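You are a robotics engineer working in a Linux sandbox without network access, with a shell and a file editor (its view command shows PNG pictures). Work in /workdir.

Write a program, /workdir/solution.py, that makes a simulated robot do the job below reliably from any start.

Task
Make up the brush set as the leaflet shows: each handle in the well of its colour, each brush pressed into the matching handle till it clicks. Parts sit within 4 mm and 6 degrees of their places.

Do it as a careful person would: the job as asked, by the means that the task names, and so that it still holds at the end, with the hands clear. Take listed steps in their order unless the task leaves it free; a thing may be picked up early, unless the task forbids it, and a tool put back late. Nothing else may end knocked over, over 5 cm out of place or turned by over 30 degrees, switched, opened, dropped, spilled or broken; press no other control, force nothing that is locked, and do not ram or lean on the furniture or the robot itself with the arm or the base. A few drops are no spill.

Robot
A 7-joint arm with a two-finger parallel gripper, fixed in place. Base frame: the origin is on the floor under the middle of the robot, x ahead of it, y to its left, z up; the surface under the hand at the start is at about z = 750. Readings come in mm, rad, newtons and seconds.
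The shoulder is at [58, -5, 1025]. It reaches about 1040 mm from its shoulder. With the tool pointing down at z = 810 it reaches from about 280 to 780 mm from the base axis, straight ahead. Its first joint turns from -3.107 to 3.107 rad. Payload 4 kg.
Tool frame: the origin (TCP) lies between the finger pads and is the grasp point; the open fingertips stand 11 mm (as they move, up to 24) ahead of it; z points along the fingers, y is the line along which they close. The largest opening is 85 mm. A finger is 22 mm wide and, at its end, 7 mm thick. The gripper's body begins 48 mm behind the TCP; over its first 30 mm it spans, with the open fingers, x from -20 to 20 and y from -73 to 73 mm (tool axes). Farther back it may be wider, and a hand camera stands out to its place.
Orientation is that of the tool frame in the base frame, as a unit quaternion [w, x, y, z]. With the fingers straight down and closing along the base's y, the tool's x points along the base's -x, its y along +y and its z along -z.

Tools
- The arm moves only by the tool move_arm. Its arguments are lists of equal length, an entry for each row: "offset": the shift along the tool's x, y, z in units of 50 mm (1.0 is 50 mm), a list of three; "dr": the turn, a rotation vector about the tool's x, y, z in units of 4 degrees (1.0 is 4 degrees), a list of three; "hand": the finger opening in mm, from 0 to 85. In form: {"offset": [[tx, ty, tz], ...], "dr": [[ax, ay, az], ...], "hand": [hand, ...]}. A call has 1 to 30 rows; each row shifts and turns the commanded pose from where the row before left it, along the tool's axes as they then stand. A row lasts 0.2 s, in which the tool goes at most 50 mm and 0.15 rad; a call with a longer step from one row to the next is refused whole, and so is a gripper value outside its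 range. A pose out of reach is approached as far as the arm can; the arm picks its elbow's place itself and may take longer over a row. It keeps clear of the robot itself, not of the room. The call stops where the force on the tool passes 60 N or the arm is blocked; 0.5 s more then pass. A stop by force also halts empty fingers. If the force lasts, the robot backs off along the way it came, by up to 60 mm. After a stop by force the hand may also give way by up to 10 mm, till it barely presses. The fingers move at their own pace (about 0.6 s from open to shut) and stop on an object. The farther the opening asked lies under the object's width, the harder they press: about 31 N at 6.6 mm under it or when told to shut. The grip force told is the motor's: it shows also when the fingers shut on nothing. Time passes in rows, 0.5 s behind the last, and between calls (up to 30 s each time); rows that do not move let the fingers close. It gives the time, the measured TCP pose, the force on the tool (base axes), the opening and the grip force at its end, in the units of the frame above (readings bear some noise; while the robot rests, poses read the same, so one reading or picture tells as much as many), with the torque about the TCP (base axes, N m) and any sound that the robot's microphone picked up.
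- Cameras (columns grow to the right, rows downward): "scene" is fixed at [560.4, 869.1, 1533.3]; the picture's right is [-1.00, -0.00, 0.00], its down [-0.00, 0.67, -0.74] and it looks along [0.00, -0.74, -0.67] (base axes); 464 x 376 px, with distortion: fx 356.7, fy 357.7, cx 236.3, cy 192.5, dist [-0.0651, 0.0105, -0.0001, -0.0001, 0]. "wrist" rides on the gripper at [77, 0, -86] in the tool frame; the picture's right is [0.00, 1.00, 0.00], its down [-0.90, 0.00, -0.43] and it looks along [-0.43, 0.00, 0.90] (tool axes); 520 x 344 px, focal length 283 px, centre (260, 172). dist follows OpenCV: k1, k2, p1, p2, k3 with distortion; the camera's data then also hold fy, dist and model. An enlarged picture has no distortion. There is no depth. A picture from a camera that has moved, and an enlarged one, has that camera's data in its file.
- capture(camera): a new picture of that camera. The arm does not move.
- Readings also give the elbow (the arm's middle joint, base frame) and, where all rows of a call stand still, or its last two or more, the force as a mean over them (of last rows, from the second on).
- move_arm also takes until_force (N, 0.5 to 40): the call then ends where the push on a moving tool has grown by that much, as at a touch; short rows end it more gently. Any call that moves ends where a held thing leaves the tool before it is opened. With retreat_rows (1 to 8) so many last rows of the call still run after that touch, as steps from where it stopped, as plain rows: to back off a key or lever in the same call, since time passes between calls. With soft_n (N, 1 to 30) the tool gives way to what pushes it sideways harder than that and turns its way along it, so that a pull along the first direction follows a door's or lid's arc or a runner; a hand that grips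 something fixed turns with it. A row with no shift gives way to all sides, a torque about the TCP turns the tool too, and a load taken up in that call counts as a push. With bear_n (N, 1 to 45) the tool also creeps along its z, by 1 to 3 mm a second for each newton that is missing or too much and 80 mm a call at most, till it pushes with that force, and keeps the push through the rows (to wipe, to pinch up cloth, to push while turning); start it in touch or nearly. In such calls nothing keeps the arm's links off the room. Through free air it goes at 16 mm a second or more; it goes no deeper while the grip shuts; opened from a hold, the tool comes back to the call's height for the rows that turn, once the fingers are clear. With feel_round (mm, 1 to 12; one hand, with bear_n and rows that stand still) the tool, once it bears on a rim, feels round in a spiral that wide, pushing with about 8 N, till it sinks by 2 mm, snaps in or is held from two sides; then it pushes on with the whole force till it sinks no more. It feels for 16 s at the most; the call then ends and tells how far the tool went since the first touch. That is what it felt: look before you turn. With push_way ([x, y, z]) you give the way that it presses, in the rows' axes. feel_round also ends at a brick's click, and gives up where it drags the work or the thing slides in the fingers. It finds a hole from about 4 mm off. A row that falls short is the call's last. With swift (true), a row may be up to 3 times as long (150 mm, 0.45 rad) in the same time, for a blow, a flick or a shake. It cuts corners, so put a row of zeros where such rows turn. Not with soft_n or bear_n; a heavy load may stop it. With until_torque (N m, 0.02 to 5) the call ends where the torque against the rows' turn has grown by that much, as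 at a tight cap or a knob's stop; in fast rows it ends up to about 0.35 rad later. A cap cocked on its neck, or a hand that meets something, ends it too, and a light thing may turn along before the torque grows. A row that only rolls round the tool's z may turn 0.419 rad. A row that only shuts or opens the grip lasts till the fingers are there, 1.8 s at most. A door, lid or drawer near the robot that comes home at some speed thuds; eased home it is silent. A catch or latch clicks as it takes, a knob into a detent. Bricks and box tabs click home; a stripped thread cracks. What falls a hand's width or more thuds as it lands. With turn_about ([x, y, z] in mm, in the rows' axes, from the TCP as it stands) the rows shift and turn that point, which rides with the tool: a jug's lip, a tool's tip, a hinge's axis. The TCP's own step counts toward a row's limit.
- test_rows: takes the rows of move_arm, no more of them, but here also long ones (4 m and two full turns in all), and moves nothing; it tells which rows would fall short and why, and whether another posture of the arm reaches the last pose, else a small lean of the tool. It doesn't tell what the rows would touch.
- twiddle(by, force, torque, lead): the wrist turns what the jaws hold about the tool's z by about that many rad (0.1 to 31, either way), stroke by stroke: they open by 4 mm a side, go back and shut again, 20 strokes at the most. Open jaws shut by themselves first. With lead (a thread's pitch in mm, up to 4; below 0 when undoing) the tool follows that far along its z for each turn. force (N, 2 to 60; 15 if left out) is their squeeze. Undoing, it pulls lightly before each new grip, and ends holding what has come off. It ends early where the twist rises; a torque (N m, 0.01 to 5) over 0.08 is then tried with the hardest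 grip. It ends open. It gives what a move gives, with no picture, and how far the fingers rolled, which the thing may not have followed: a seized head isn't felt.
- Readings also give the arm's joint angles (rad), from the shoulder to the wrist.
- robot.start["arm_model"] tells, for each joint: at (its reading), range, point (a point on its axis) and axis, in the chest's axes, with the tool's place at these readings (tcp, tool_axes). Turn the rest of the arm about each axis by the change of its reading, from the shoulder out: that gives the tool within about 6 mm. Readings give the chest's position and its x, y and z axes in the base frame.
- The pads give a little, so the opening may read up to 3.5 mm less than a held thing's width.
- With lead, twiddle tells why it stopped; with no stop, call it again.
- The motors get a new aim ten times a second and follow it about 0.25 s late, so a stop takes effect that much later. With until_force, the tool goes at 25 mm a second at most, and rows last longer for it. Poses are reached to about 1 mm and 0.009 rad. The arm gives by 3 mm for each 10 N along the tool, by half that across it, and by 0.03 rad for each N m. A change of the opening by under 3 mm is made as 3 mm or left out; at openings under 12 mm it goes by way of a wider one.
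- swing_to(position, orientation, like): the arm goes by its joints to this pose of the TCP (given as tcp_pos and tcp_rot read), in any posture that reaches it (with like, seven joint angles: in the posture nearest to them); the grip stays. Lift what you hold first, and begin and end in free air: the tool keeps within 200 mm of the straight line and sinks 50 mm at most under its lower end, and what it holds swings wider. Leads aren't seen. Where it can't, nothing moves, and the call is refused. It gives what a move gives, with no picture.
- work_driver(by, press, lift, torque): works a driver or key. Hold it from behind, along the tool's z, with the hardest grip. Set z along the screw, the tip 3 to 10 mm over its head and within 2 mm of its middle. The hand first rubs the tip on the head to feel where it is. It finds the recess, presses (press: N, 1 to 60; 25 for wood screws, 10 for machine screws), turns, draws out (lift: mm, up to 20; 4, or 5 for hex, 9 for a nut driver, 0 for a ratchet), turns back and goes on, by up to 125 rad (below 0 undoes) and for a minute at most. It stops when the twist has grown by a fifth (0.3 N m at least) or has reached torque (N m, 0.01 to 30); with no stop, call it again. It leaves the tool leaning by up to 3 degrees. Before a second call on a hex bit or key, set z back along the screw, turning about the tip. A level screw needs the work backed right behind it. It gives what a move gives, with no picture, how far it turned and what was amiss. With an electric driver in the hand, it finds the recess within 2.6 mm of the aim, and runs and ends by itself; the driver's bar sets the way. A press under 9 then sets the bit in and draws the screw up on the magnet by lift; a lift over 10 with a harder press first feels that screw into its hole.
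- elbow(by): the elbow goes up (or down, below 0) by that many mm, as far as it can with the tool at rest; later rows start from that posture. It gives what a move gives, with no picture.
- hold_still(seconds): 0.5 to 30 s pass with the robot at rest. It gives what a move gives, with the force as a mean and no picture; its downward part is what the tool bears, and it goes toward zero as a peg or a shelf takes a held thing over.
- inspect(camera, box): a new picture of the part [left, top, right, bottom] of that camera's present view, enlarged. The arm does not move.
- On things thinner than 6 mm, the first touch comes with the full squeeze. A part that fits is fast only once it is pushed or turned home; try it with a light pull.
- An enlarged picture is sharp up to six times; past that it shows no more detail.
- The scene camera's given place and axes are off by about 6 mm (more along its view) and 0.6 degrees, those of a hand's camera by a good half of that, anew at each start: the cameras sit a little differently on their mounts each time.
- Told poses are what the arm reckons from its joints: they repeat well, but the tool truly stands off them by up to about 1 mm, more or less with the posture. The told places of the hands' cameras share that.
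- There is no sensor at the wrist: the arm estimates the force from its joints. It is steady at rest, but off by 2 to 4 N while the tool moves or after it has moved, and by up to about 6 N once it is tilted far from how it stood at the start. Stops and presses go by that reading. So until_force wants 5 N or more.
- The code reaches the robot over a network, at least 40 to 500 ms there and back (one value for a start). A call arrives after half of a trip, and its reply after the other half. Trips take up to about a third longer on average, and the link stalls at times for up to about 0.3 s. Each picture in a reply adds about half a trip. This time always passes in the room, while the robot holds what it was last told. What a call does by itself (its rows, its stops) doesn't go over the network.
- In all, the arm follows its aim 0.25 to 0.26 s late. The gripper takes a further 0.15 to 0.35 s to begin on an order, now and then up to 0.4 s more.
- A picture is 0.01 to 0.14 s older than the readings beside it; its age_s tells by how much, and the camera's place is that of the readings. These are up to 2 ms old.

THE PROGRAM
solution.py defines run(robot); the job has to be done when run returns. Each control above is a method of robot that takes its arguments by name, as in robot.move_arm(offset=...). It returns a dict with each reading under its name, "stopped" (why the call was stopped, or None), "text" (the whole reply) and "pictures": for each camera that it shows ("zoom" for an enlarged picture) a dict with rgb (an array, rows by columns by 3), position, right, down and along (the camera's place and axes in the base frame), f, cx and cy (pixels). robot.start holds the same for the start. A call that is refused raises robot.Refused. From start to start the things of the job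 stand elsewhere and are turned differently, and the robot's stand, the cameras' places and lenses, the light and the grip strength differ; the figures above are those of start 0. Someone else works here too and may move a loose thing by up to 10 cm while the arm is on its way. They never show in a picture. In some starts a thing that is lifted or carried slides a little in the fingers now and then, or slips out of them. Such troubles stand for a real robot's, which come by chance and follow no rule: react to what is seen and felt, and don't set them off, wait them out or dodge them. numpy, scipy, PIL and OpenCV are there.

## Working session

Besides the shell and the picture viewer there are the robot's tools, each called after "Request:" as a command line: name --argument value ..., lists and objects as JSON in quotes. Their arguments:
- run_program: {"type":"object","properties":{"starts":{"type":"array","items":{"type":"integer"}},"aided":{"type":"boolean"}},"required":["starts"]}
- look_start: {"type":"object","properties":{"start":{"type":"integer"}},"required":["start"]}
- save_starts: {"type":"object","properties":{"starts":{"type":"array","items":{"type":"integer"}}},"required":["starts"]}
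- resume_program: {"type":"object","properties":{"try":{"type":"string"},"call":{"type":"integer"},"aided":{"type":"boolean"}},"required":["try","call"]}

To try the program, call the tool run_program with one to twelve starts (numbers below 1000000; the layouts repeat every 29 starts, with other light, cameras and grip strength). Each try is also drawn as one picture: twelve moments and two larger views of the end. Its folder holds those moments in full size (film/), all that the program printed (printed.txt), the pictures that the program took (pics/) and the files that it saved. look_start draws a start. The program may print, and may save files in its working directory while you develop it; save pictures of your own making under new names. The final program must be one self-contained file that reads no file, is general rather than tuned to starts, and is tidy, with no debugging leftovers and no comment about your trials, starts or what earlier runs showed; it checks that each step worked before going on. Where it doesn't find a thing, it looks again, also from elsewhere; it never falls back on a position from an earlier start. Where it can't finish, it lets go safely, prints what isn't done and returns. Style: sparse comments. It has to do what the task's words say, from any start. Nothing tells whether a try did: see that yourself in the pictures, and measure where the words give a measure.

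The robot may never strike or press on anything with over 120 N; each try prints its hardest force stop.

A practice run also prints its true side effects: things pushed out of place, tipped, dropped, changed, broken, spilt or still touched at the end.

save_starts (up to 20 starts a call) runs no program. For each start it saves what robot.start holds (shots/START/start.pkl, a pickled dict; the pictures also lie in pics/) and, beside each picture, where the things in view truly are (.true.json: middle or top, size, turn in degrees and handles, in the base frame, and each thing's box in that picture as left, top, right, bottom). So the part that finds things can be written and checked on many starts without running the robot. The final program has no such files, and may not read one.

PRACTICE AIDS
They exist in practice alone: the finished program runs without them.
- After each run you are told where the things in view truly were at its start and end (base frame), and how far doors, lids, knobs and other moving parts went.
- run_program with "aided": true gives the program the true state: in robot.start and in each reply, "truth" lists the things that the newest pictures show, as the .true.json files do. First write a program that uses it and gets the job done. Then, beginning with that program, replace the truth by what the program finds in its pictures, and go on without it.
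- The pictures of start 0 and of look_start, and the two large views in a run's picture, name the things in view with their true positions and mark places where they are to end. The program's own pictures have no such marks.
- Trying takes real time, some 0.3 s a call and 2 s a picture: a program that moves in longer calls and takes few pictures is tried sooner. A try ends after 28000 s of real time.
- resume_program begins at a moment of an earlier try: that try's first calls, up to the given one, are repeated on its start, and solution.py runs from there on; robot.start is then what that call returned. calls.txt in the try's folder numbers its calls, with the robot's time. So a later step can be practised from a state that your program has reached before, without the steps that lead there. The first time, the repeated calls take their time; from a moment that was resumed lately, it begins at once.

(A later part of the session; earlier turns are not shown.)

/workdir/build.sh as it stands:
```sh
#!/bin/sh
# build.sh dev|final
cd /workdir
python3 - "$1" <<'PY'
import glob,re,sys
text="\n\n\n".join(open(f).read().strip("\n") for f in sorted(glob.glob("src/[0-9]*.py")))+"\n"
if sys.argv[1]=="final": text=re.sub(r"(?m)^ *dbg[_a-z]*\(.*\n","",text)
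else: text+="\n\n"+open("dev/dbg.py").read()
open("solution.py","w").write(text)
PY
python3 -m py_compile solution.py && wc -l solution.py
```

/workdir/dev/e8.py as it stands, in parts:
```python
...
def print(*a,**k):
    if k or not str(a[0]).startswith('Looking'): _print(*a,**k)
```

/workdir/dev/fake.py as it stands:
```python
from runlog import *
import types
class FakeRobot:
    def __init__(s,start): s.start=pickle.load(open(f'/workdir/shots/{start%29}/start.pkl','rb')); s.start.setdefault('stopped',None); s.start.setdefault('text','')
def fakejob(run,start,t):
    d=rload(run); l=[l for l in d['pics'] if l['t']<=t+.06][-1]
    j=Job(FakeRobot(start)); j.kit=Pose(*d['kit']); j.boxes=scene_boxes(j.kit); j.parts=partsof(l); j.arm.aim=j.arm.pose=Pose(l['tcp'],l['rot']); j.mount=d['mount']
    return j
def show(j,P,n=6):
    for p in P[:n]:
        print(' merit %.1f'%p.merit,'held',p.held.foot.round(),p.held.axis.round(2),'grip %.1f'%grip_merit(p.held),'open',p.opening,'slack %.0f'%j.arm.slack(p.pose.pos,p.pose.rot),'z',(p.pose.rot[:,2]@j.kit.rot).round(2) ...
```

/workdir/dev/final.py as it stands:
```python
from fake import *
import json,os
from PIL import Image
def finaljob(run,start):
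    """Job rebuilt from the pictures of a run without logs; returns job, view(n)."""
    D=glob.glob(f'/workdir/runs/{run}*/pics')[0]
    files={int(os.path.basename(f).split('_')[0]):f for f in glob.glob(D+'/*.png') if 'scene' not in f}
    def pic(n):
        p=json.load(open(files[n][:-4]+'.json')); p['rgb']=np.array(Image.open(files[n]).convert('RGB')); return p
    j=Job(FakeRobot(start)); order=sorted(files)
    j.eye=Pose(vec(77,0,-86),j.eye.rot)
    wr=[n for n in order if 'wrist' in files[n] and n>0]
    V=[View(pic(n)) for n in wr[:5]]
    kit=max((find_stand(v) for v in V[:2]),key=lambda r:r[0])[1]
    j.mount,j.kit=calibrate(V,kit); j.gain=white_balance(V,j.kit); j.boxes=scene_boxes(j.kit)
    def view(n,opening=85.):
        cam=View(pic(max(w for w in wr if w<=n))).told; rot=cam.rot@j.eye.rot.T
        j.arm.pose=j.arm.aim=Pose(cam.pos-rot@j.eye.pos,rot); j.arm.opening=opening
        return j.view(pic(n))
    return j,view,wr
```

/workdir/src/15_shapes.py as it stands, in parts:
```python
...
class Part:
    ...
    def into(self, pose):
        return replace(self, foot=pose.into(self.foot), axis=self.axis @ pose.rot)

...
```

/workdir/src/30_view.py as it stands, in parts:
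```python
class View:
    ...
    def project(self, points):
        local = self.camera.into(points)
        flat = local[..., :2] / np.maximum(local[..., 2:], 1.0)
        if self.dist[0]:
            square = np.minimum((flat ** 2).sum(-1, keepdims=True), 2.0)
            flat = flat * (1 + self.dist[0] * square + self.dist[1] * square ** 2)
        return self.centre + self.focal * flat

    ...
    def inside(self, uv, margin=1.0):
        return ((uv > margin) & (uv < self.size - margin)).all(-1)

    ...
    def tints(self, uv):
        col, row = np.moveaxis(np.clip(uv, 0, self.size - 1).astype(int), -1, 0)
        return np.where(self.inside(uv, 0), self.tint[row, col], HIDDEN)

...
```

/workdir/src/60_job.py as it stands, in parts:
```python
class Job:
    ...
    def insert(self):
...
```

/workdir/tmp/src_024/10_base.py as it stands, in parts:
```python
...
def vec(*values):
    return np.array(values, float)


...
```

View /workdir/tmp/m.png

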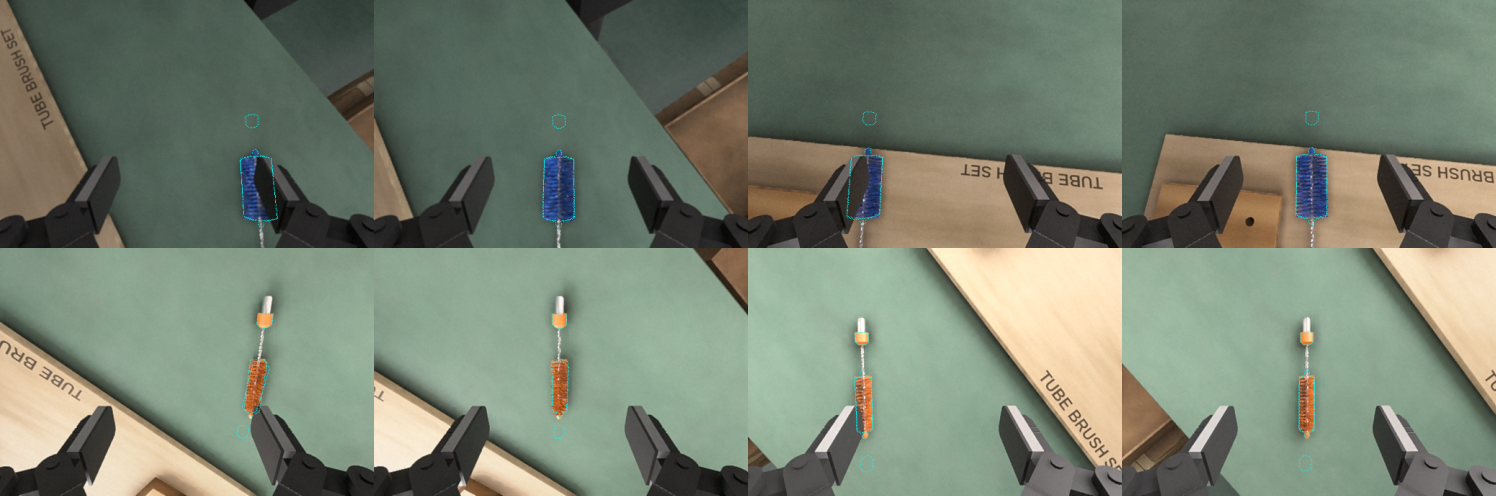

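```bash
cd /workdir && ./build.sh final && awk 'length>120' solution.py; grep -c dbg solution.py; cp solution.py tmp/solution_026.py; cp -r src tmp/src_026; diff tmp/solution_024.py solution.py | grep -c '^[<>]'
```

```text
1488 solution.py
0
61
```

Request:
run_program --starts '[264,268,269,270,271,272,275,280,281,284,286,289]'

```text
start 264: the program ran to its end; ended at 740 s after 559 calls; force stops 0; side effects: none; picture: runs/026_start264/film.png
truly, at the start (base frame, mm): red brush handle middle [655.0, 522.0, 785.0], turned 45.0 degrees; orange brush handle middle [438.0, 354.0, 785.0], turned -131.0 degrees; yellow brush handle middle [561.0, 205.0, 797.0], turned -77.0 degrees; green brush handle middle [665.0, 93.0, 797.0], turned -24.0 degrees; blue brush handle middle [517.0, 502.0, 797.0], turned 156.0 degrees; purple brush handle middle [479.0, 501.0, 797.0], turned -85.0 degrees; red tube brush middle [665.0, -38.0, 824.0], turned 0.0 degrees; orange tube brush middle [535.0, -102.0, 824.0], turned 0.0 degrees; yellow tube brush middle [600.0, -38.0, 824.0], turned 0.0 degrees; green tube brush middle [665.0, -102.0, 824.0], turned 0.0 degrees; blue tube brush middle [654.0, -187.0, 767.0], turned -154.0 degrees; purple tube brush middle [522.0, 43.0, 780.0], turned -61.0 degrees
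truly, at the end (base frame, mm): red brush handle middle [737.0, 294.0, 803.0], turned 45.0 degrees; orange brush handle middle [737.0, 248.0, 803.0], turned -101.0 degrees; yellow brush handle middle [737.0, 202.0, 803.0], turned -72.0 degrees; green brush handle middle [737.0, 156.0, 803.0], turned -12.0 degrees; blue brush handle middle [738.0, 110.0, 803.0], turned 122.0 degrees; purple brush handle middle [739.0, 64.0, 803.0], turned -1.0 degrees; red tube brush middle [737.0, 294.0, 885.0], turned -45.0 degrees; orange tube brush middle [737.0, 248.0, 885.0], turned -1.0 degrees; yellow tube brush middle [737.0, 202.0, 885.0], turned 5.0 degrees; green tube brush middle [737.0, 156.0, 885.0], turned 15.0 degrees; blue tube brush middle [738.0, 110.0, 885.0], turned -119.0 degrees; purple tube brush middle [739.0, 64.0, 885.0], turned -66.0 degrees; brush set kit board middle [635.0, 180.0, 764.0], turned -90.0 degrees; white brush stand middle [730.0, 180.0, 778.0], turned -90.0 degrees
Looking again: stopped in row 7: the held thing left the tool; the commanded pose is now the measured one
The brush set is made up.

start 268: the program ran to its end; ended at 728 s after 526 calls; force stops 0; side effects: none; picture: runs/026_start268/film.png
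truly, at the start (base frame, mm): red brush handle middle [415.0, 248.0, 759.0], turned -90.0 degrees; orange brush handle middle [649.0, 165.0, 797.0], turned 28.0 degrees; yellow brush handle middle [577.0, 230.0, 797.0], turned 10.0 degrees; green brush handle middle [599.0, 156.0, 797.0], turned -35.0 degrees; blue brush handle middle [615.0, 224.0, 797.0], turned -118.0 degrees; purple brush handle middle [462.0, 331.0, 797.0], turned 15.0 degrees; red tube brush middle [665.0, -138.0, 824.0], turned 0.0 degrees; orange tube brush middle [535.0, -202.0, 824.0], turned 0.0 degrees; yellow tube brush middle [600.0, -138.0, 824.0], turned 0.0 degrees; green tube brush middle [665.0, -202.0, 824.0], turned 0.0 degrees; blue tube brush middle [444.0, 180.0, 767.0], turned -61.0 degrees; purple tube brush middle [420.0, -85.0, 767.0], turned -152.0 degrees; brush set kit board middle [635.0, 80.0, 764.0], turned -90.0 degrees; white brush stand middle [730.0, 80.0, 778.0], turned -90.0 degrees
truly, at the end (base frame, mm): red brush handle middle [737.0, 195.0, 803.0], turned -30.0 degrees; orange brush handle middle [737.0, 148.0, 803.0], turned 64.0 degrees; yellow brush handle middle [737.0, 103.0, 803.0], turned 62.0 degrees; green brush handle middle [737.0, 56.0, 803.0], turned -29.0 degrees; blue brush handle middle [738.0, 10.0, 803.0], turned -103.0 degrees; purple brush handle middle [738.0, -35.0, 803.0], turned 15.0 degrees; red tube brush middle [737.0, 195.0, 885.0], turned 0.0 degrees; orange tube brush middle [737.0, 148.0, 885.0], turned 50.0 degrees; yellow tube brush middle [737.0, 103.0, 885.0], turned 1.0 degrees; green tube brush middle [737.0, 56.0, 885.0], turned 1.0 degrees; blue tube brush middle [738.0, 10.0, 885.0], turned 140.0 degrees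; purple tube brush middle [738.0, -35.0, 885.0], turned 82.0 degrees; brush set kit board middle [635.0, 80.0, 764.0], turned -90.0 degrees; white brush stand middle [730.0, 80.0, 778.0], turned -90.0 degrees
The brush set is made up.

start 269: the program ran to its end; ended at 625 s after 501 calls; force stops 0; side effects: none; picture: runs/026_start269/film.png
truly, at the start (base frame, mm): red brush handle middle [481.0, 261.0, 797.0], turned 166.0 degrees; orange brush handle middle [501.0, 78.0, 797.0], turned 114.0 degrees; yellow brush handle middle [465.0, 172.0, 797.0], turned 16.0 degrees; green brush handle middle [598.0, 398.0, 797.0], turned 103.0 degrees; blue brush handle middle [678.0, 441.0, 785.0], turned -168.0 degrees; purple brush handle middle [625.0, 160.0, 797.0], turned 151.0 degrees; red tube brush middle [665.0, -138.0, 824.0], turned 0.0 degrees; orange tube brush middle [535.0, -202.0, 824.0], turned 0.0 degrees; yellow tube brush middle [600.0, -138.0, 824.0], turned 0.0 degrees; green tube brush middle [665.0, -202.0, 824.0], turned 0.0 degrees; blue tube brush middle [450.0, -24.0, 767.0], turned 169.0 degrees; purple tube brush middle [557.0, -22.0, 780.0], turned 132.0 degrees; carton of handles middle [610.0, 590.0, 805.0], turned -90.0 degrees
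truly, at the end (base frame, mm): red brush handle middle [738.0, 195.0, 803.0], turned 165.0 degrees; orange brush handle middle [738.0, 149.0, 803.0], turned -151.0 degrees; yellow brush handle middle [737.0, 103.0, 803.0], turned 17.0 degrees; green brush handle middle [737.0, 56.0, 803.0], turned 98.0 degrees; blue brush handle middle [737.0, 10.0, 803.0], turned 157.0 degrees; purple brush handle middle [737.0, -36.0, 803.0], turned 177.0 degrees; red tube brush middle [738.0, 195.0, 885.0], turned 0.0 degrees; orange tube brush middle [738.0, 149.0, 885.0], turned 45.0 degrees; yellow tube brush middle [737.0, 103.0, 885.0], turned 1.0 degrees; green tube brush middle [737.0, 56.0, 885.0], turned 5.0 degrees; blue tube brush middle [737.0, 10.0, 885.0], turned -125.0 degrees; purple tube brush middle [737.0, -36.0, 885.0], turned -99.0 degrees; brush set kit board middle [635.0, 80.0, 764.0], turned -90.0 degrees; white brush stand middle [730.0, 80.0, 778.0], turned -90.0 degrees
The brush set is made up.

start 270: the program ran to its end; ended at 973 s after 752 calls; force stops 0; side effects: none; picture: runs/026_start270/film.png
truly, at the start (base frame, mm): red brush handle middle [438.0, 323.0, 785.0], turned 53.0 degrees; orange brush handle middle [491.0, 170.0, 797.0], turned -85.0 degrees; yellow brush handle middle [722.0, 357.0, 797.0], turned 66.0 degrees; green brush handle middle [512.0, 75.0, 797.0], turned 64.0 degrees; blue brush handle middle [478.0, 309.0, 797.0], turned -64.0 degrees; purple brush handle middle [595.0, 175.0, 797.0], turned -28.0 degrees; red tube brush middle [665.0, -138.0, 824.0], turned 0.0 degrees; orange tube brush middle [535.0, -202.0, 824.0], turned 0.0 degrees; yellow tube brush middle [600.0,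 -138.0, 824.0], turned 0.0 degrees; green tube brush middle [665.0, -202.0, 824.0], turned 0.0 degrees; blue tube brush middle [726.0, -240.0, 777.0], turned -80.0 degrees; purple tube brush middle [437.0, -30.0, 767.0], turned -177.0 degrees
truly, at the end (base frame, mm): red brush handle middle [737.0, 195.0, 803.0], turned 63.0 degrees; orange brush handle middle [737.0, 148.0, 803.0], turned 11.0 degrees; yellow brush handle middle [737.0, 102.0, 803.0], turned 67.0 degrees; green brush handle middle [737.0, 56.0, 803.0], turned 67.0 degrees; blue brush handle middle [738.0, 10.0, 803.0], turned -65.0 degrees; purple brush handle middle [738.0, -35.0, 803.0], turned -13.0 degrees; red tube brush middle [737.0, 195.0, 885.0], turned 0.0 degrees; orange tube brush middle [737.0, 148.0, 885.0], turned 50.0 degrees; yellow tube brush middle [737.0, 102.0, 885.0], turned 1.0 degrees; green tube brush middle [737.0, 56.0, 885.0], turned 6.0 degrees; blue tube brush middle [738.0, 10.0, 885.0], turned 170.0 degrees; purple tube brush middle [204.0, 6.0, 768.0], turned 171.0 degrees; brush set kit board middle [635.0, 80.0, 764.0], turned -90.0 degrees; white brush stand middle [730.0, 80.0, 778.0], turned -90.0 degrees
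Looking again: the fingers missed the blue brush
Looking again: the purple brush is not in sight
Looking again: the purple brush is not in sight
Looking again: the purple brush is not in sight
Looking again: the purple brush is not in sight
Not in place: purple brush

start 271: the program ran to its end; ended at 675 s after 514 calls; force stops 0; side effects: none; picture: runs/026_start271/film.png
truly, at the start (base frame, mm): red brush handle middle [467.0, 376.0, 797.0], turned -21.0 degrees; orange brush handle middle [665.0, 287.0, 797.0], turned 19.0 degrees; yellow brush handle middle [606.0, 546.0, 785.0], turned -165.0 degrees; green brush handle middle [557.0, 131.0, 797.0], turned 91.0 degrees; blue brush handle middle [556.0, 254.0, 797.0], turned 15.0 degrees; purple brush handle middle [510.0, 329.0, 797.0], turned -140.0 degrees; red tube brush middle [665.0, -38.0, 824.0], turned 0.0 degrees; orange tube brush middle [535.0, -102.0, 824.0], turned 0.0 degrees; yellow tube brush middle [600.0, -38.0, 824.0], turned 0.0 degrees; green tube brush middle [665.0, -102.0, 824.0], turned 0.0 degrees; blue tube brush middle [629.0, 110.0, 777.0], turned 36.0 degrees; purple tube brush middle [749.0, -20.0, 780.0], turned -3.0 degrees; brush set kit board middle [635.0, 180.0, 764.0], turned -90.0 degrees; white brush stand middle [730.0, 180.0, 778.0], turned -90.0 degrees
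truly, at the end (base frame, mm): red brush handle middle [737.0, 295.0, 803.0], turned -22.0 degrees; orange brush handle middle [738.0, 249.0, 803.0], turned 85.0 degrees; yellow brush handle middle [738.0, 202.0, 803.0], turned 174.0 degrees; green brush handle middle [738.0, 157.0, 803.0], turned 90.0 degrees; blue brush handle middle [737.0, 110.0, 803.0], turned 15.0 degrees; purple brush handle middle [738.0, 66.0, 803.0], turned -130.0 degrees; red tube brush middle [737.0, 295.0, 885.0], turned -49.0 degrees; orange tube brush middle [738.0, 249.0, 885.0], turned 5.0 degrees; yellow tube brush middle [738.0, 202.0, 885.0], turned 5.0 degrees; green tube brush middle [738.0, 157.0, 885.0], turned 10.0 degrees; blue tube brush middle [737.0, 110.0, 885.0], turned 179.0 degrees; purple tube brush middle [738.0, 66.0, 885.0], turned -65.0 degrees; brush set kit board middle [635.0, 180.0, 764.0], turned -90.0 degrees; white brush stand middle [730.0, 180.0, 778.0], turned -90.0 degrees
The brush set is made up.

start 272: the program ran to its end; ended at 887 s after 591 calls; force stops 0; side effects: none; picture: runs/026_start272/film.png
truly, at the start (base frame, mm): red brush handle middle [584.0, -5.0, 797.0], turned 131.0 degrees; orange brush handle middle [475.0, 329.0, 797.0], turned -168.0 degrees; yellow brush handle middle [463.0, 149.0, 797.0], turned 154.0 degrees; green brush handle middle [597.0, 239.0, 797.0], turned 76.0 degrees; blue brush handle middle [723.0, 273.0, 797.0], turned -147.0 degrees; purple brush handle middle [504.0, 401.0, 797.0], turned -59.0 degrees; red tube brush middle [665.0, -138.0, 824.0], turned 0.0 degrees; orange tube brush middle [535.0, -202.0, 824.0], turned 0.0 degrees; yellow tube brush middle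 [600.0, -138.0, 824.0], turned 0.0 degrees; green tube brush middle [665.0, -202.0, 824.0], turned 0.0 degrees; blue tube brush middle [555.0, -289.0, 765.0], turned -166.0 degrees; purple tube brush middle [492.0, -6.0, 780.0], turned -61.0 degrees; brush set kit board middle [635.0, 80.0, 764.0], turned -90.0 degrees; white brush stand middle [730.0, 80.0, 778.0], turned -90.0 degrees
truly, at the end (base frame, mm): red brush handle middle [737.0, 194.0, 803.0], turned 130.0 degrees; orange brush handle middle [738.0, 148.0, 803.0], turned -95.0 degrees; yellow brush handle middle [737.0, 102.0, 803.0], turned 147.0 degrees; green brush handle middle [737.0, 56.0, 803.0], turned 78.0 degrees; blue brush handle middle [738.0, 11.0, 803.0], turned -152.0 degrees; purple brush handle middle [738.0, -35.0, 803.0], turned -44.0 degrees; red tube brush middle [737.0, 194.0, 885.0], turned 90.0 degrees; orange tube brush middle [738.0, 148.0, 885.0], turned -25.0 degrees; yellow tube brush middle [737.0, 102.0, 885.0], turned 0.0 degrees; green tube brush middle [737.0, 56.0, 885.0], turned 10.0 degrees; blue tube brush middle [738.0, 11.0, 885.0], turned -100.0 degrees; purple tube brush middle [738.0, -35.0, 885.0], turned -66.0 degrees; brush set kit board middle [635.0, 80.0, 764.0], turned -90.0 degrees; white brush stand middle [730.0, 80.0, 778.0], turned -90.0 degrees
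Looking again: stopped in row 24: the held thing left the tool; the commanded pose is now the measured one
The brush set is made up.

start 275: the program ran to its end; ended at 933 s after 613 calls; force stops 0; side effects: none; picture: runs/026_start275/film.png
truly, at the start (base frame, mm): red brush handle middle [659.0, 262.0, 797.0], turned 36.0 degrees; orange brush handle middle [471.0, 279.0, 797.0], turned -78.0 degrees; yellow brush handle middle [555.0, 439.0, 782.0], turned 177.0 degrees; green brush handle middle [629.0, 215.0, 797.0], turned 35.0 degrees; blue brush handle middle [714.0, 272.0, 797.0], turned -26.0 degrees; purple brush handle middle [502.0, 425.0, 785.0], turned 94.0 degrees; red tube brush middle [665.0, -138.0, 824.0], turned 0.0 degrees; orange tube brush middle [535.0, -202.0, 824.0], turned 0.0 degrees; yellow tube brush middle [600.0, -138.0, 824.0], turned 0.0 degrees; green tube brush middle [665.0, -202.0, 824.0], turned 0.0 degrees; blue tube brush middle [635.0, -31.0, 777.0], turned 76.0 degrees; purple tube brush middle [507.0, -259.0, 778.0], turned -29.0 degrees; brush set kit board middle [635.0, 80.0, 764.0], turned -90.0 degrees; white brush stand middle [730.0, 80.0, 778.0], turned -90.0 degrees
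truly, at the end (base frame, mm): red brush handle middle [737.0, 195.0, 803.0], turned -90.0 degrees; orange brush handle middle [738.0, 149.0, 803.0], turned -4.0 degrees; yellow brush handle middle [737.0, 102.0, 803.0], turned 115.0 degrees; green brush handle middle [737.0, 56.0, 803.0], turned 74.0 degrees; blue brush handle middle [737.0, 10.0, 803.0], turned -32.0 degrees; purple brush handle middle [738.0, -36.0, 803.0], turned 74.0 degrees; red tube brush middle [737.0, 195.0, 885.0], turned -1.0 degrees; orange tube brush middle [738.0, 149.0, 885.0], turned 34.0 degrees; yellow tube brush middle [737.0, 102.0, 885.0], turned 1.0 degrees; green tube brush middle [737.0, 56.0, 885.0], turned 1.0 degrees; blue tube brush middle [737.0, 10.0, 885.0], turned -101.0 degrees; purple tube brush middle [738.0, -36.0, 885.0], turned 171.0 degrees; brush set kit board middle [635.0, 80.0, 764.0], turned -90.0 degrees; white brush stand middle [730.0, 80.0, 778.0], turned -90.0 degrees
Looking again: the red handle did not come away
The brush set is made up.

start 280: the program ran to its end; ended at 630 s after 486 calls; force stops 0; side effects: none; picture: runs/026_start280/film.png
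truly, at the start (base frame, mm): red brush handle middle [441.0, 120.0, 785.0], turned -78.0 degrees; orange brush handle middle [510.0, 210.0, 797.0], turned -96.0 degrees; yellow brush handle middle [558.0, 445.0, 785.0], turned 63.0 degrees; green brush handle middle [573.0, 401.0, 797.0], turned 165.0 degrees; blue brush handle middle [627.0, 439.0, 783.0], turned -104.0 degrees; purple brush handle middle [726.0, 264.0, 797.0], turned 171.0 degrees; red tube brush middle [665.0, -138.0, 824.0], turned 0.0 degrees; orange tube brush middle [535.0, -202.0, 824.0], turned 0.0 degrees; yellow tube brush middle [600.0, -138.0, 824.0], turned 0.0 degrees; green tube brush middle [665.0, -202.0, 824.0], turned 0.0 degrees; blue tube brush middle [418.0, -76.0, 764.0], turned 168.0 degrees; purple tube brush middle [548.0, 66.0, 780.0], turned -74.0 degrees
truly, at the end (base frame, mm): red brush handle middle [737.0, 195.0, 803.0], turned -68.0 degrees; orange brush handle middle [738.0, 148.0, 803.0], turned -1.0 degrees; yellow brush handle middle [737.0, 102.0, 803.0], turned 23.0 degrees; green brush handle middle [737.0, 56.0, 803.0], turned 170.0 degrees; blue brush handle middle [737.0, 11.0, 803.0], turned -164.0 degrees; purple brush handle middle [737.0, -36.0, 803.0], turned -129.0 degrees; red tube brush middle [737.0, 195.0, 885.0], turned -14.0 degrees; orange tube brush middle [738.0, 148.0, 885.0], turned 28.0 degrees; yellow tube brush middle [737.0, 102.0, 885.0], turned 0.0 degrees; green tube brush middle [737.0, 56.0, 885.0], turned 10.0 degrees; blue tube brush middle [737.0, 11.0, 885.0], turned 10.0 degrees; purple tube brush middle [737.0, -36.0, 885.0], turned -75.0 degrees; brush set kit board middle [635.0, 80.0, 764.0], turned -90.0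 degrees; white brush stand middle [730.0, 80.0, 778.0], turned -90.0 degrees
The brush set is made up.

start 281: the program ran to its end; ended at 747 s after 539 calls; force stops 0; side effects: none; picture: runs/026_start281/film.png
truly, at the start (base frame, mm): red brush handle middle [727.0, 446.0, 759.0], turned 174.0 degrees; orange brush handle middle [757.0, 304.0, 797.0], turned 81.0 degrees; yellow brush handle middle [543.0, 98.0, 797.0], turned 34.0 degrees; green brush handle middle [506.0, 399.0, 797.0], turned 13.0 degrees; blue brush handle middle [540.0, 60.0, 797.0], turned -54.0 degrees; purple brush handle middle [565.0, 439.0, 785.0], turned -175.0 degrees; red tube brush middle [665.0, -138.0, 824.0], turned 0.0 degrees; orange tube brush middle [536.0, -207.0, 825.0], turned 0.0 degrees; yellow tube brush middle [600.0, -138.0, 824.0], turned 0.0 degrees; green tube brush middle [665.0, -202.0, 824.0], turned 0.0 degrees; blue tube brush middle [528.0, -74.0, 777.0], turned 65.0 degrees; purple tube brush middle [550.0, -179.0, 795.0], turned 64.0 degrees; brush set kit board middle [635.0, 80.0, 764.0], turned -90.0 degrees; white brush stand middle [730.0, 80.0, 778.0], turned -90.0 degrees
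truly, at the end (base frame, mm): red brush handle middle [738.0, 195.0, 803.0], turned 30.0 degrees; orange brush handle middle [737.0, 148.0, 803.0], turned 141.0 degrees; yellow brush handle middle [738.0, 103.0, 803.0], turned 174.0 degrees; green brush handle middle [738.0, 56.0, 803.0], turned 17.0 degrees; blue brush handle middle [739.0, 11.0, 803.0], turned -48.0 degrees; purple brush handle middle [737.0, -35.0, 803.0], turned 169.0 degrees; red tube brush middle [738.0, 195.0, 885.0], turned 0.0 degrees; orange tube brush middle [737.0, 148.0, 885.0], turned 125.0 degrees; yellow tube brush middle [738.0, 103.0, 885.0], turned 0.0 degrees; green tube brush middle [738.0, 56.0, 885.0], turned 10.0 degrees; blue tube brush middle [739.0, 11.0, 885.0], turned -77.0 degrees; purple tube brush middle [737.0, -35.0, 885.0], turned -135.0 degrees; brush set kit board middle [635.0, 80.0, 764.0], turned -90.0 degrees; white brush stand middle [730.0, 80.0, 778.0], turned -90.0 degrees
The brush set is made up.

start 284: the program ran to its end; ended at 654 s after 512 calls; force stops 0; side effects: none; picture: runs/026_start284/film.png
truly, at the start (base frame, mm): red brush handle middle [565.0, 100.0, 797.0], turned -92.0 degrees; orange brush handle middle [555.0, 253.0, 797.0], turned 82.0 degrees; yellow brush handle middle [417.0, 386.0, 759.0], turned -90.0 degrees; green brush handle middle [606.0, 339.0, 797.0], turned -97.0 degrees; blue brush handle middle [566.0, 523.0, 785.0], turned 167.0 degrees; purple brush handle middle [542.0, 339.0, 797.0], turned 51.0 degrees; red tube brush middle [665.0, -38.0, 824.0], turned 0.0 degrees; orange tube brush middle [535.0, -102.0, 824.0], turned 0.0 degrees; yellow tube brush middle [600.0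, -38.0, 824.0], turned 0.0 degrees; green tube brush middle [665.0, -102.0, 824.0], turned 0.0 degrees; blue tube brush middle [498.0, -170.0, 765.0], turned 15.0 degrees; purple tube brush middle [404.0, -33.0, 767.0], turned 144.0 degrees
truly, at the end (base frame, mm): red brush handle middle [737.0, 294.0, 803.0], turned -91.0 degrees; orange brush handle middle [737.0, 248.0, 803.0], turned 153.0 degrees; yellow brush handle middle [737.0, 202.0, 803.0], turned -148.0 degrees; green brush handle middle [737.0, 156.0, 803.0], turned -91.0 degrees; blue brush handle middle [738.0, 111.0, 803.0], turned 178.0 degrees; purple brush handle middle [737.0, 64.0, 803.0], turned 71.0 degrees; red tube brush middle [737.0, 294.0, 885.0], turned -40.0 degrees; orange tube brush middle [737.0, 248.0, 885.0], turned 5.0 degrees; yellow tube brush middle [737.0, 202.0, 885.0], turned 6.0 degrees; green tube brush middle [737.0, 156.0, 885.0], turned 5.0 degrees; blue tube brush middle [738.0, 111.0, 885.0], turned -115.0 degrees; purple tube brush middle [737.0, 64.0, 885.0], turned 113.0 degrees; brush set kit board middle [635.0, 180.0, 764.0], turned -90.0 degrees; white brush stand middle [730.0, 180.0, 778.0], turned -90.0 degrees
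The brush set is made up.

start 286: the program ran to its end; ended at 978 s after 675 calls; force stops 0; side effects: none; picture: runs/026_start286/film.png
truly, at the start (base frame, mm): red brush handle middle [531.0, -447.0, 785.0], turned -80.0 degrees; orange brush handle middle [458.0, -464.0, 797.0], turned -17.0 degrees; yellow brush handle middle [609.0, -706.0, 797.0], turned 57.0 degrees; green brush handle middle [305.0, -556.0, 797.0], turned -139.0 degrees; blue brush handle middle [405.0, -603.0, 797.0], turned 26.0 degrees; purple brush handle middle [367.0, -442.0, 785.0], turned -150.0 degrees; red tube brush middle [62.0, -665.0, 824.0], turned -90.0 degrees; orange tube brush middle [-2.0, -535.0, 824.0], turned -90.0 degrees; yellow tube brush middle [62.0, -600.0, 824.0], turned -90.0 degrees; green tube brush middle [-2.0, -665.0, 824.0], turned -90.0 degrees; blue tube brush middle [158.0, -541.0, 777.0], turned -44.0 degrees; purple tube brush middle [-26.0, -394.0, 768.0], turned -83.0 degrees
truly, at the end (base frame, mm): red brush handle middle [395.0, -738.0, 803.0], turned -50.0 degrees; orange brush handle middle [349.0, -738.0, 803.0], turned 8.0 degrees; yellow brush handle middle [303.0, -739.0, 803.0], turned 71.0 degrees; green brush handle middle [257.0, -738.0, 803.0], turned -149.0 degrees; blue brush handle middle [211.0, -738.0, 803.0], turned 26.0 degrees; purple brush handle middle [165.0, -737.0, 803.0], turned -155.0 degrees; red tube brush middle [395.0, -738.0, 885.0], turned -70.0 degrees; orange tube brush middle [349.0, -738.0, 885.0], turned -70.0 degrees; yellow tube brush middle [303.0, -739.0, 885.0], turned -91.0 degrees; green tube brush middle [257.0, -738.0, 885.0], turned 121.0 degrees; blue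 tube brush middle [211.0, -738.0, 885.0], turned -167.0 degrees; purple tube brush middle [165.0, -737.0, 885.0], turned -80.0 degrees; brush set kit board middle [280.0, -635.0, 764.0], turned 180.0 degrees
Looking again: stopped in row 12: the held thing left the tool; the commanded pose is now the measured one
Looking again: stopped in row 8: the held thing left the tool; the commanded pose is now the measured one
The brush set is made up.

start 289: the program ran to its end; ended at 803 s after 558 calls; force stops 0; side effects: none; picture: runs/026_start289/film.png
truly, at the start (base frame, mm): red brush handle middle [483.0, 88.0, 797.0], turned -121.0 degrees; orange brush handle middle [713.0, 490.0, 782.0], turned -151.0 degrees; yellow brush handle middle [537.0, 489.0, 782.0], turned 96.0 degrees; green brush handle middle [514.0, 15.0, 797.0], turned -20.0 degrees; blue brush handle middle [482.0, 408.0, 797.0], turned 110.0 degrees; purple brush handle middle [537.0, 147.0, 797.0], turned 36.0 degrees; red tube brush middle [665.0, -88.0, 824.0], turned 0.0 degrees; orange tube brush middle [535.0, -152.0, 824.0], turned 0.0 degrees; yellow tube brush middle [600.0, -88.0, 824.0], turned 0.0 degrees; green tube brush middle [665.0, -152.0, 824.0], turned 0.0 degrees; blue tube brush middle [675.0, -241.0, 765.0], turned -27.0 degrees; purple tube brush middle [598.0, -3.0, 780.0], turned 67.0 degrees
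truly, at the end (base frame, mm): red brush handle middle [737.0, 246.0, 803.0], turned -105.0 degrees; orange brush handle middle [737.0, 198.0, 803.0], turned 170.0 degrees; yellow brush handle middle [737.0, 153.0, 803.0], turned 48.0 degrees; green brush handle middle [738.0, 106.0, 803.0], turned -6.0 degrees; blue brush handle middle [739.0, 60.0, 803.0], turned 108.0 degrees; purple brush handle middle [738.0, 14.0, 803.0], turned 51.0 degrees; red tube brush middle [737.0, 246.0, 885.0], turned 0.0 degrees; orange tube brush middle [737.0, 198.0, 885.0], turned 50.0 degrees; yellow tube brush middle [737.0, 153.0, 885.0], turned 5.0 degrees; green tube brush middle [738.0, 106.0, 885.0], turned 5.0 degrees; blue tube brush middle [739.0, 60.0, 885.0], turned -91.0 degrees; purple tube brush middle [738.0, 14.0, 885.0], turned -157.0 degrees; brush set kit board middle [635.0, 130.0, 764.0], turned -90.0 degrees; white brush stand middle [730.0, 130.0, 778.0], turned -90.0 degrees
The brush set is made up.
```

View /workdir/runs/026_start270/film.png

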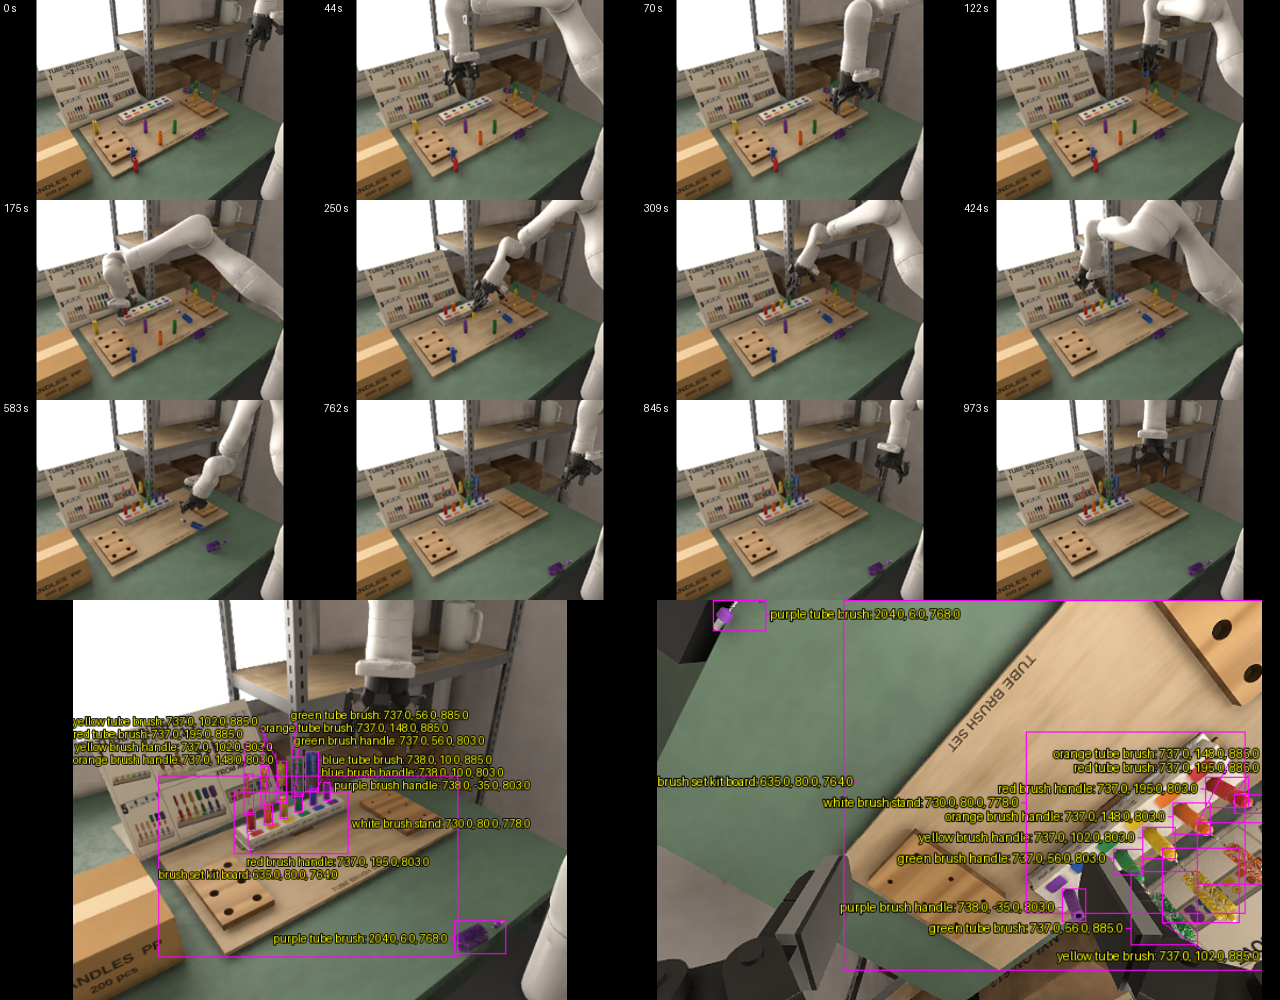

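```bash
cd /workdir; cat > tmp/f270.py <<'EOF'
import sys; sys.path.insert(0,'/workdir/dev')
from final import *
j,view,wr=finaljob('026_start270',270)
for n in wr:
    v=view(n); r=[]
    for x in (437,380,320,260,204):
        uv=v.project(vec(x,-10,768))
        if v.inside(uv,5) and v.camera.into(vec(x,-10,768))[2]>20:
            pts=v.project(vec(x,0,768)+np.mgrid[-25:26:5,-70:71:5,0:1].reshape(3,-1).T); r.append('%d:%d'%(x,(v.tints(pts)==5).sum()))
    if r: print(n,' '.join(r),end=' | ')
EOF
python3 tmp/f270.py
```

```text
39 437:61 | 43 437:86 380:0 | 46 437:102 380:0 | 57 437:103 380:0 320:0 260:0 | 60 437:108 380:0 320:0 | 104 437:56 380:0 320:0 | 108 437:166 380:0 | 147 437:137 | 397 437:79 | 500 437:0 | 504 437:0 380:0 | 507 437:0 380:0 | 516 437:0 380:0 320:0 260:0 | 519 437:0 380:0 320:0 | 533 437:0 380:0 320:0 | 536 437:0 380:0 320:0 260:0 204:60 | 548 437:0 | 552 437:0 | 556 437:0 | 606 437:0 | 609 437:0 380:0 | 612 437:0 380:0 | 621 437:0 380:0 320:0 260:0 | 625 437:0 380:0 320:0 | 638 437:0 380:0 320:0 | 641 437:0 380:0 320:0 260:0 204:62 | 653 437:0 380:0 | 673 437:0 | 676 437:0 380:0 | 679 437:0 380:0 | 688 437:0 380:0 320:0 260:0 | 691 437:0 380:0 320:0 | 705 437:0 380:0 320:0 | 708 437:0 380:0 320:0 260:0 204:63 | 720 437:0 | 740 437:0 | 743 437:0 380:0 | 746 437:0 380:0 | 755 437:0 380:0 320:0 260:0 | 758 437:0 380:0 320:0 | 771 437:0 380:0 320:0 | 774 437:0 380:0 320:0 260:0 204:68 | 787 437:0 | 
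```

```bash
cd /workdir; ls; wc -l solution.py src/*.py; cmp solution.py tmp/solution_026.py && echo same
```

```text
__pycache__
build.sh
dev
pics
runs
shots
solution.py
src
start0
tmp
  1488 solution.py
   126 src/10_base.py
   156 src/15_shapes.py
   135 src/20_arm.py
   209 src/30_view.py
   213 src/40_find.py
   138 src/50_plan.py
   531 src/60_job.py
  2996 total
same
```

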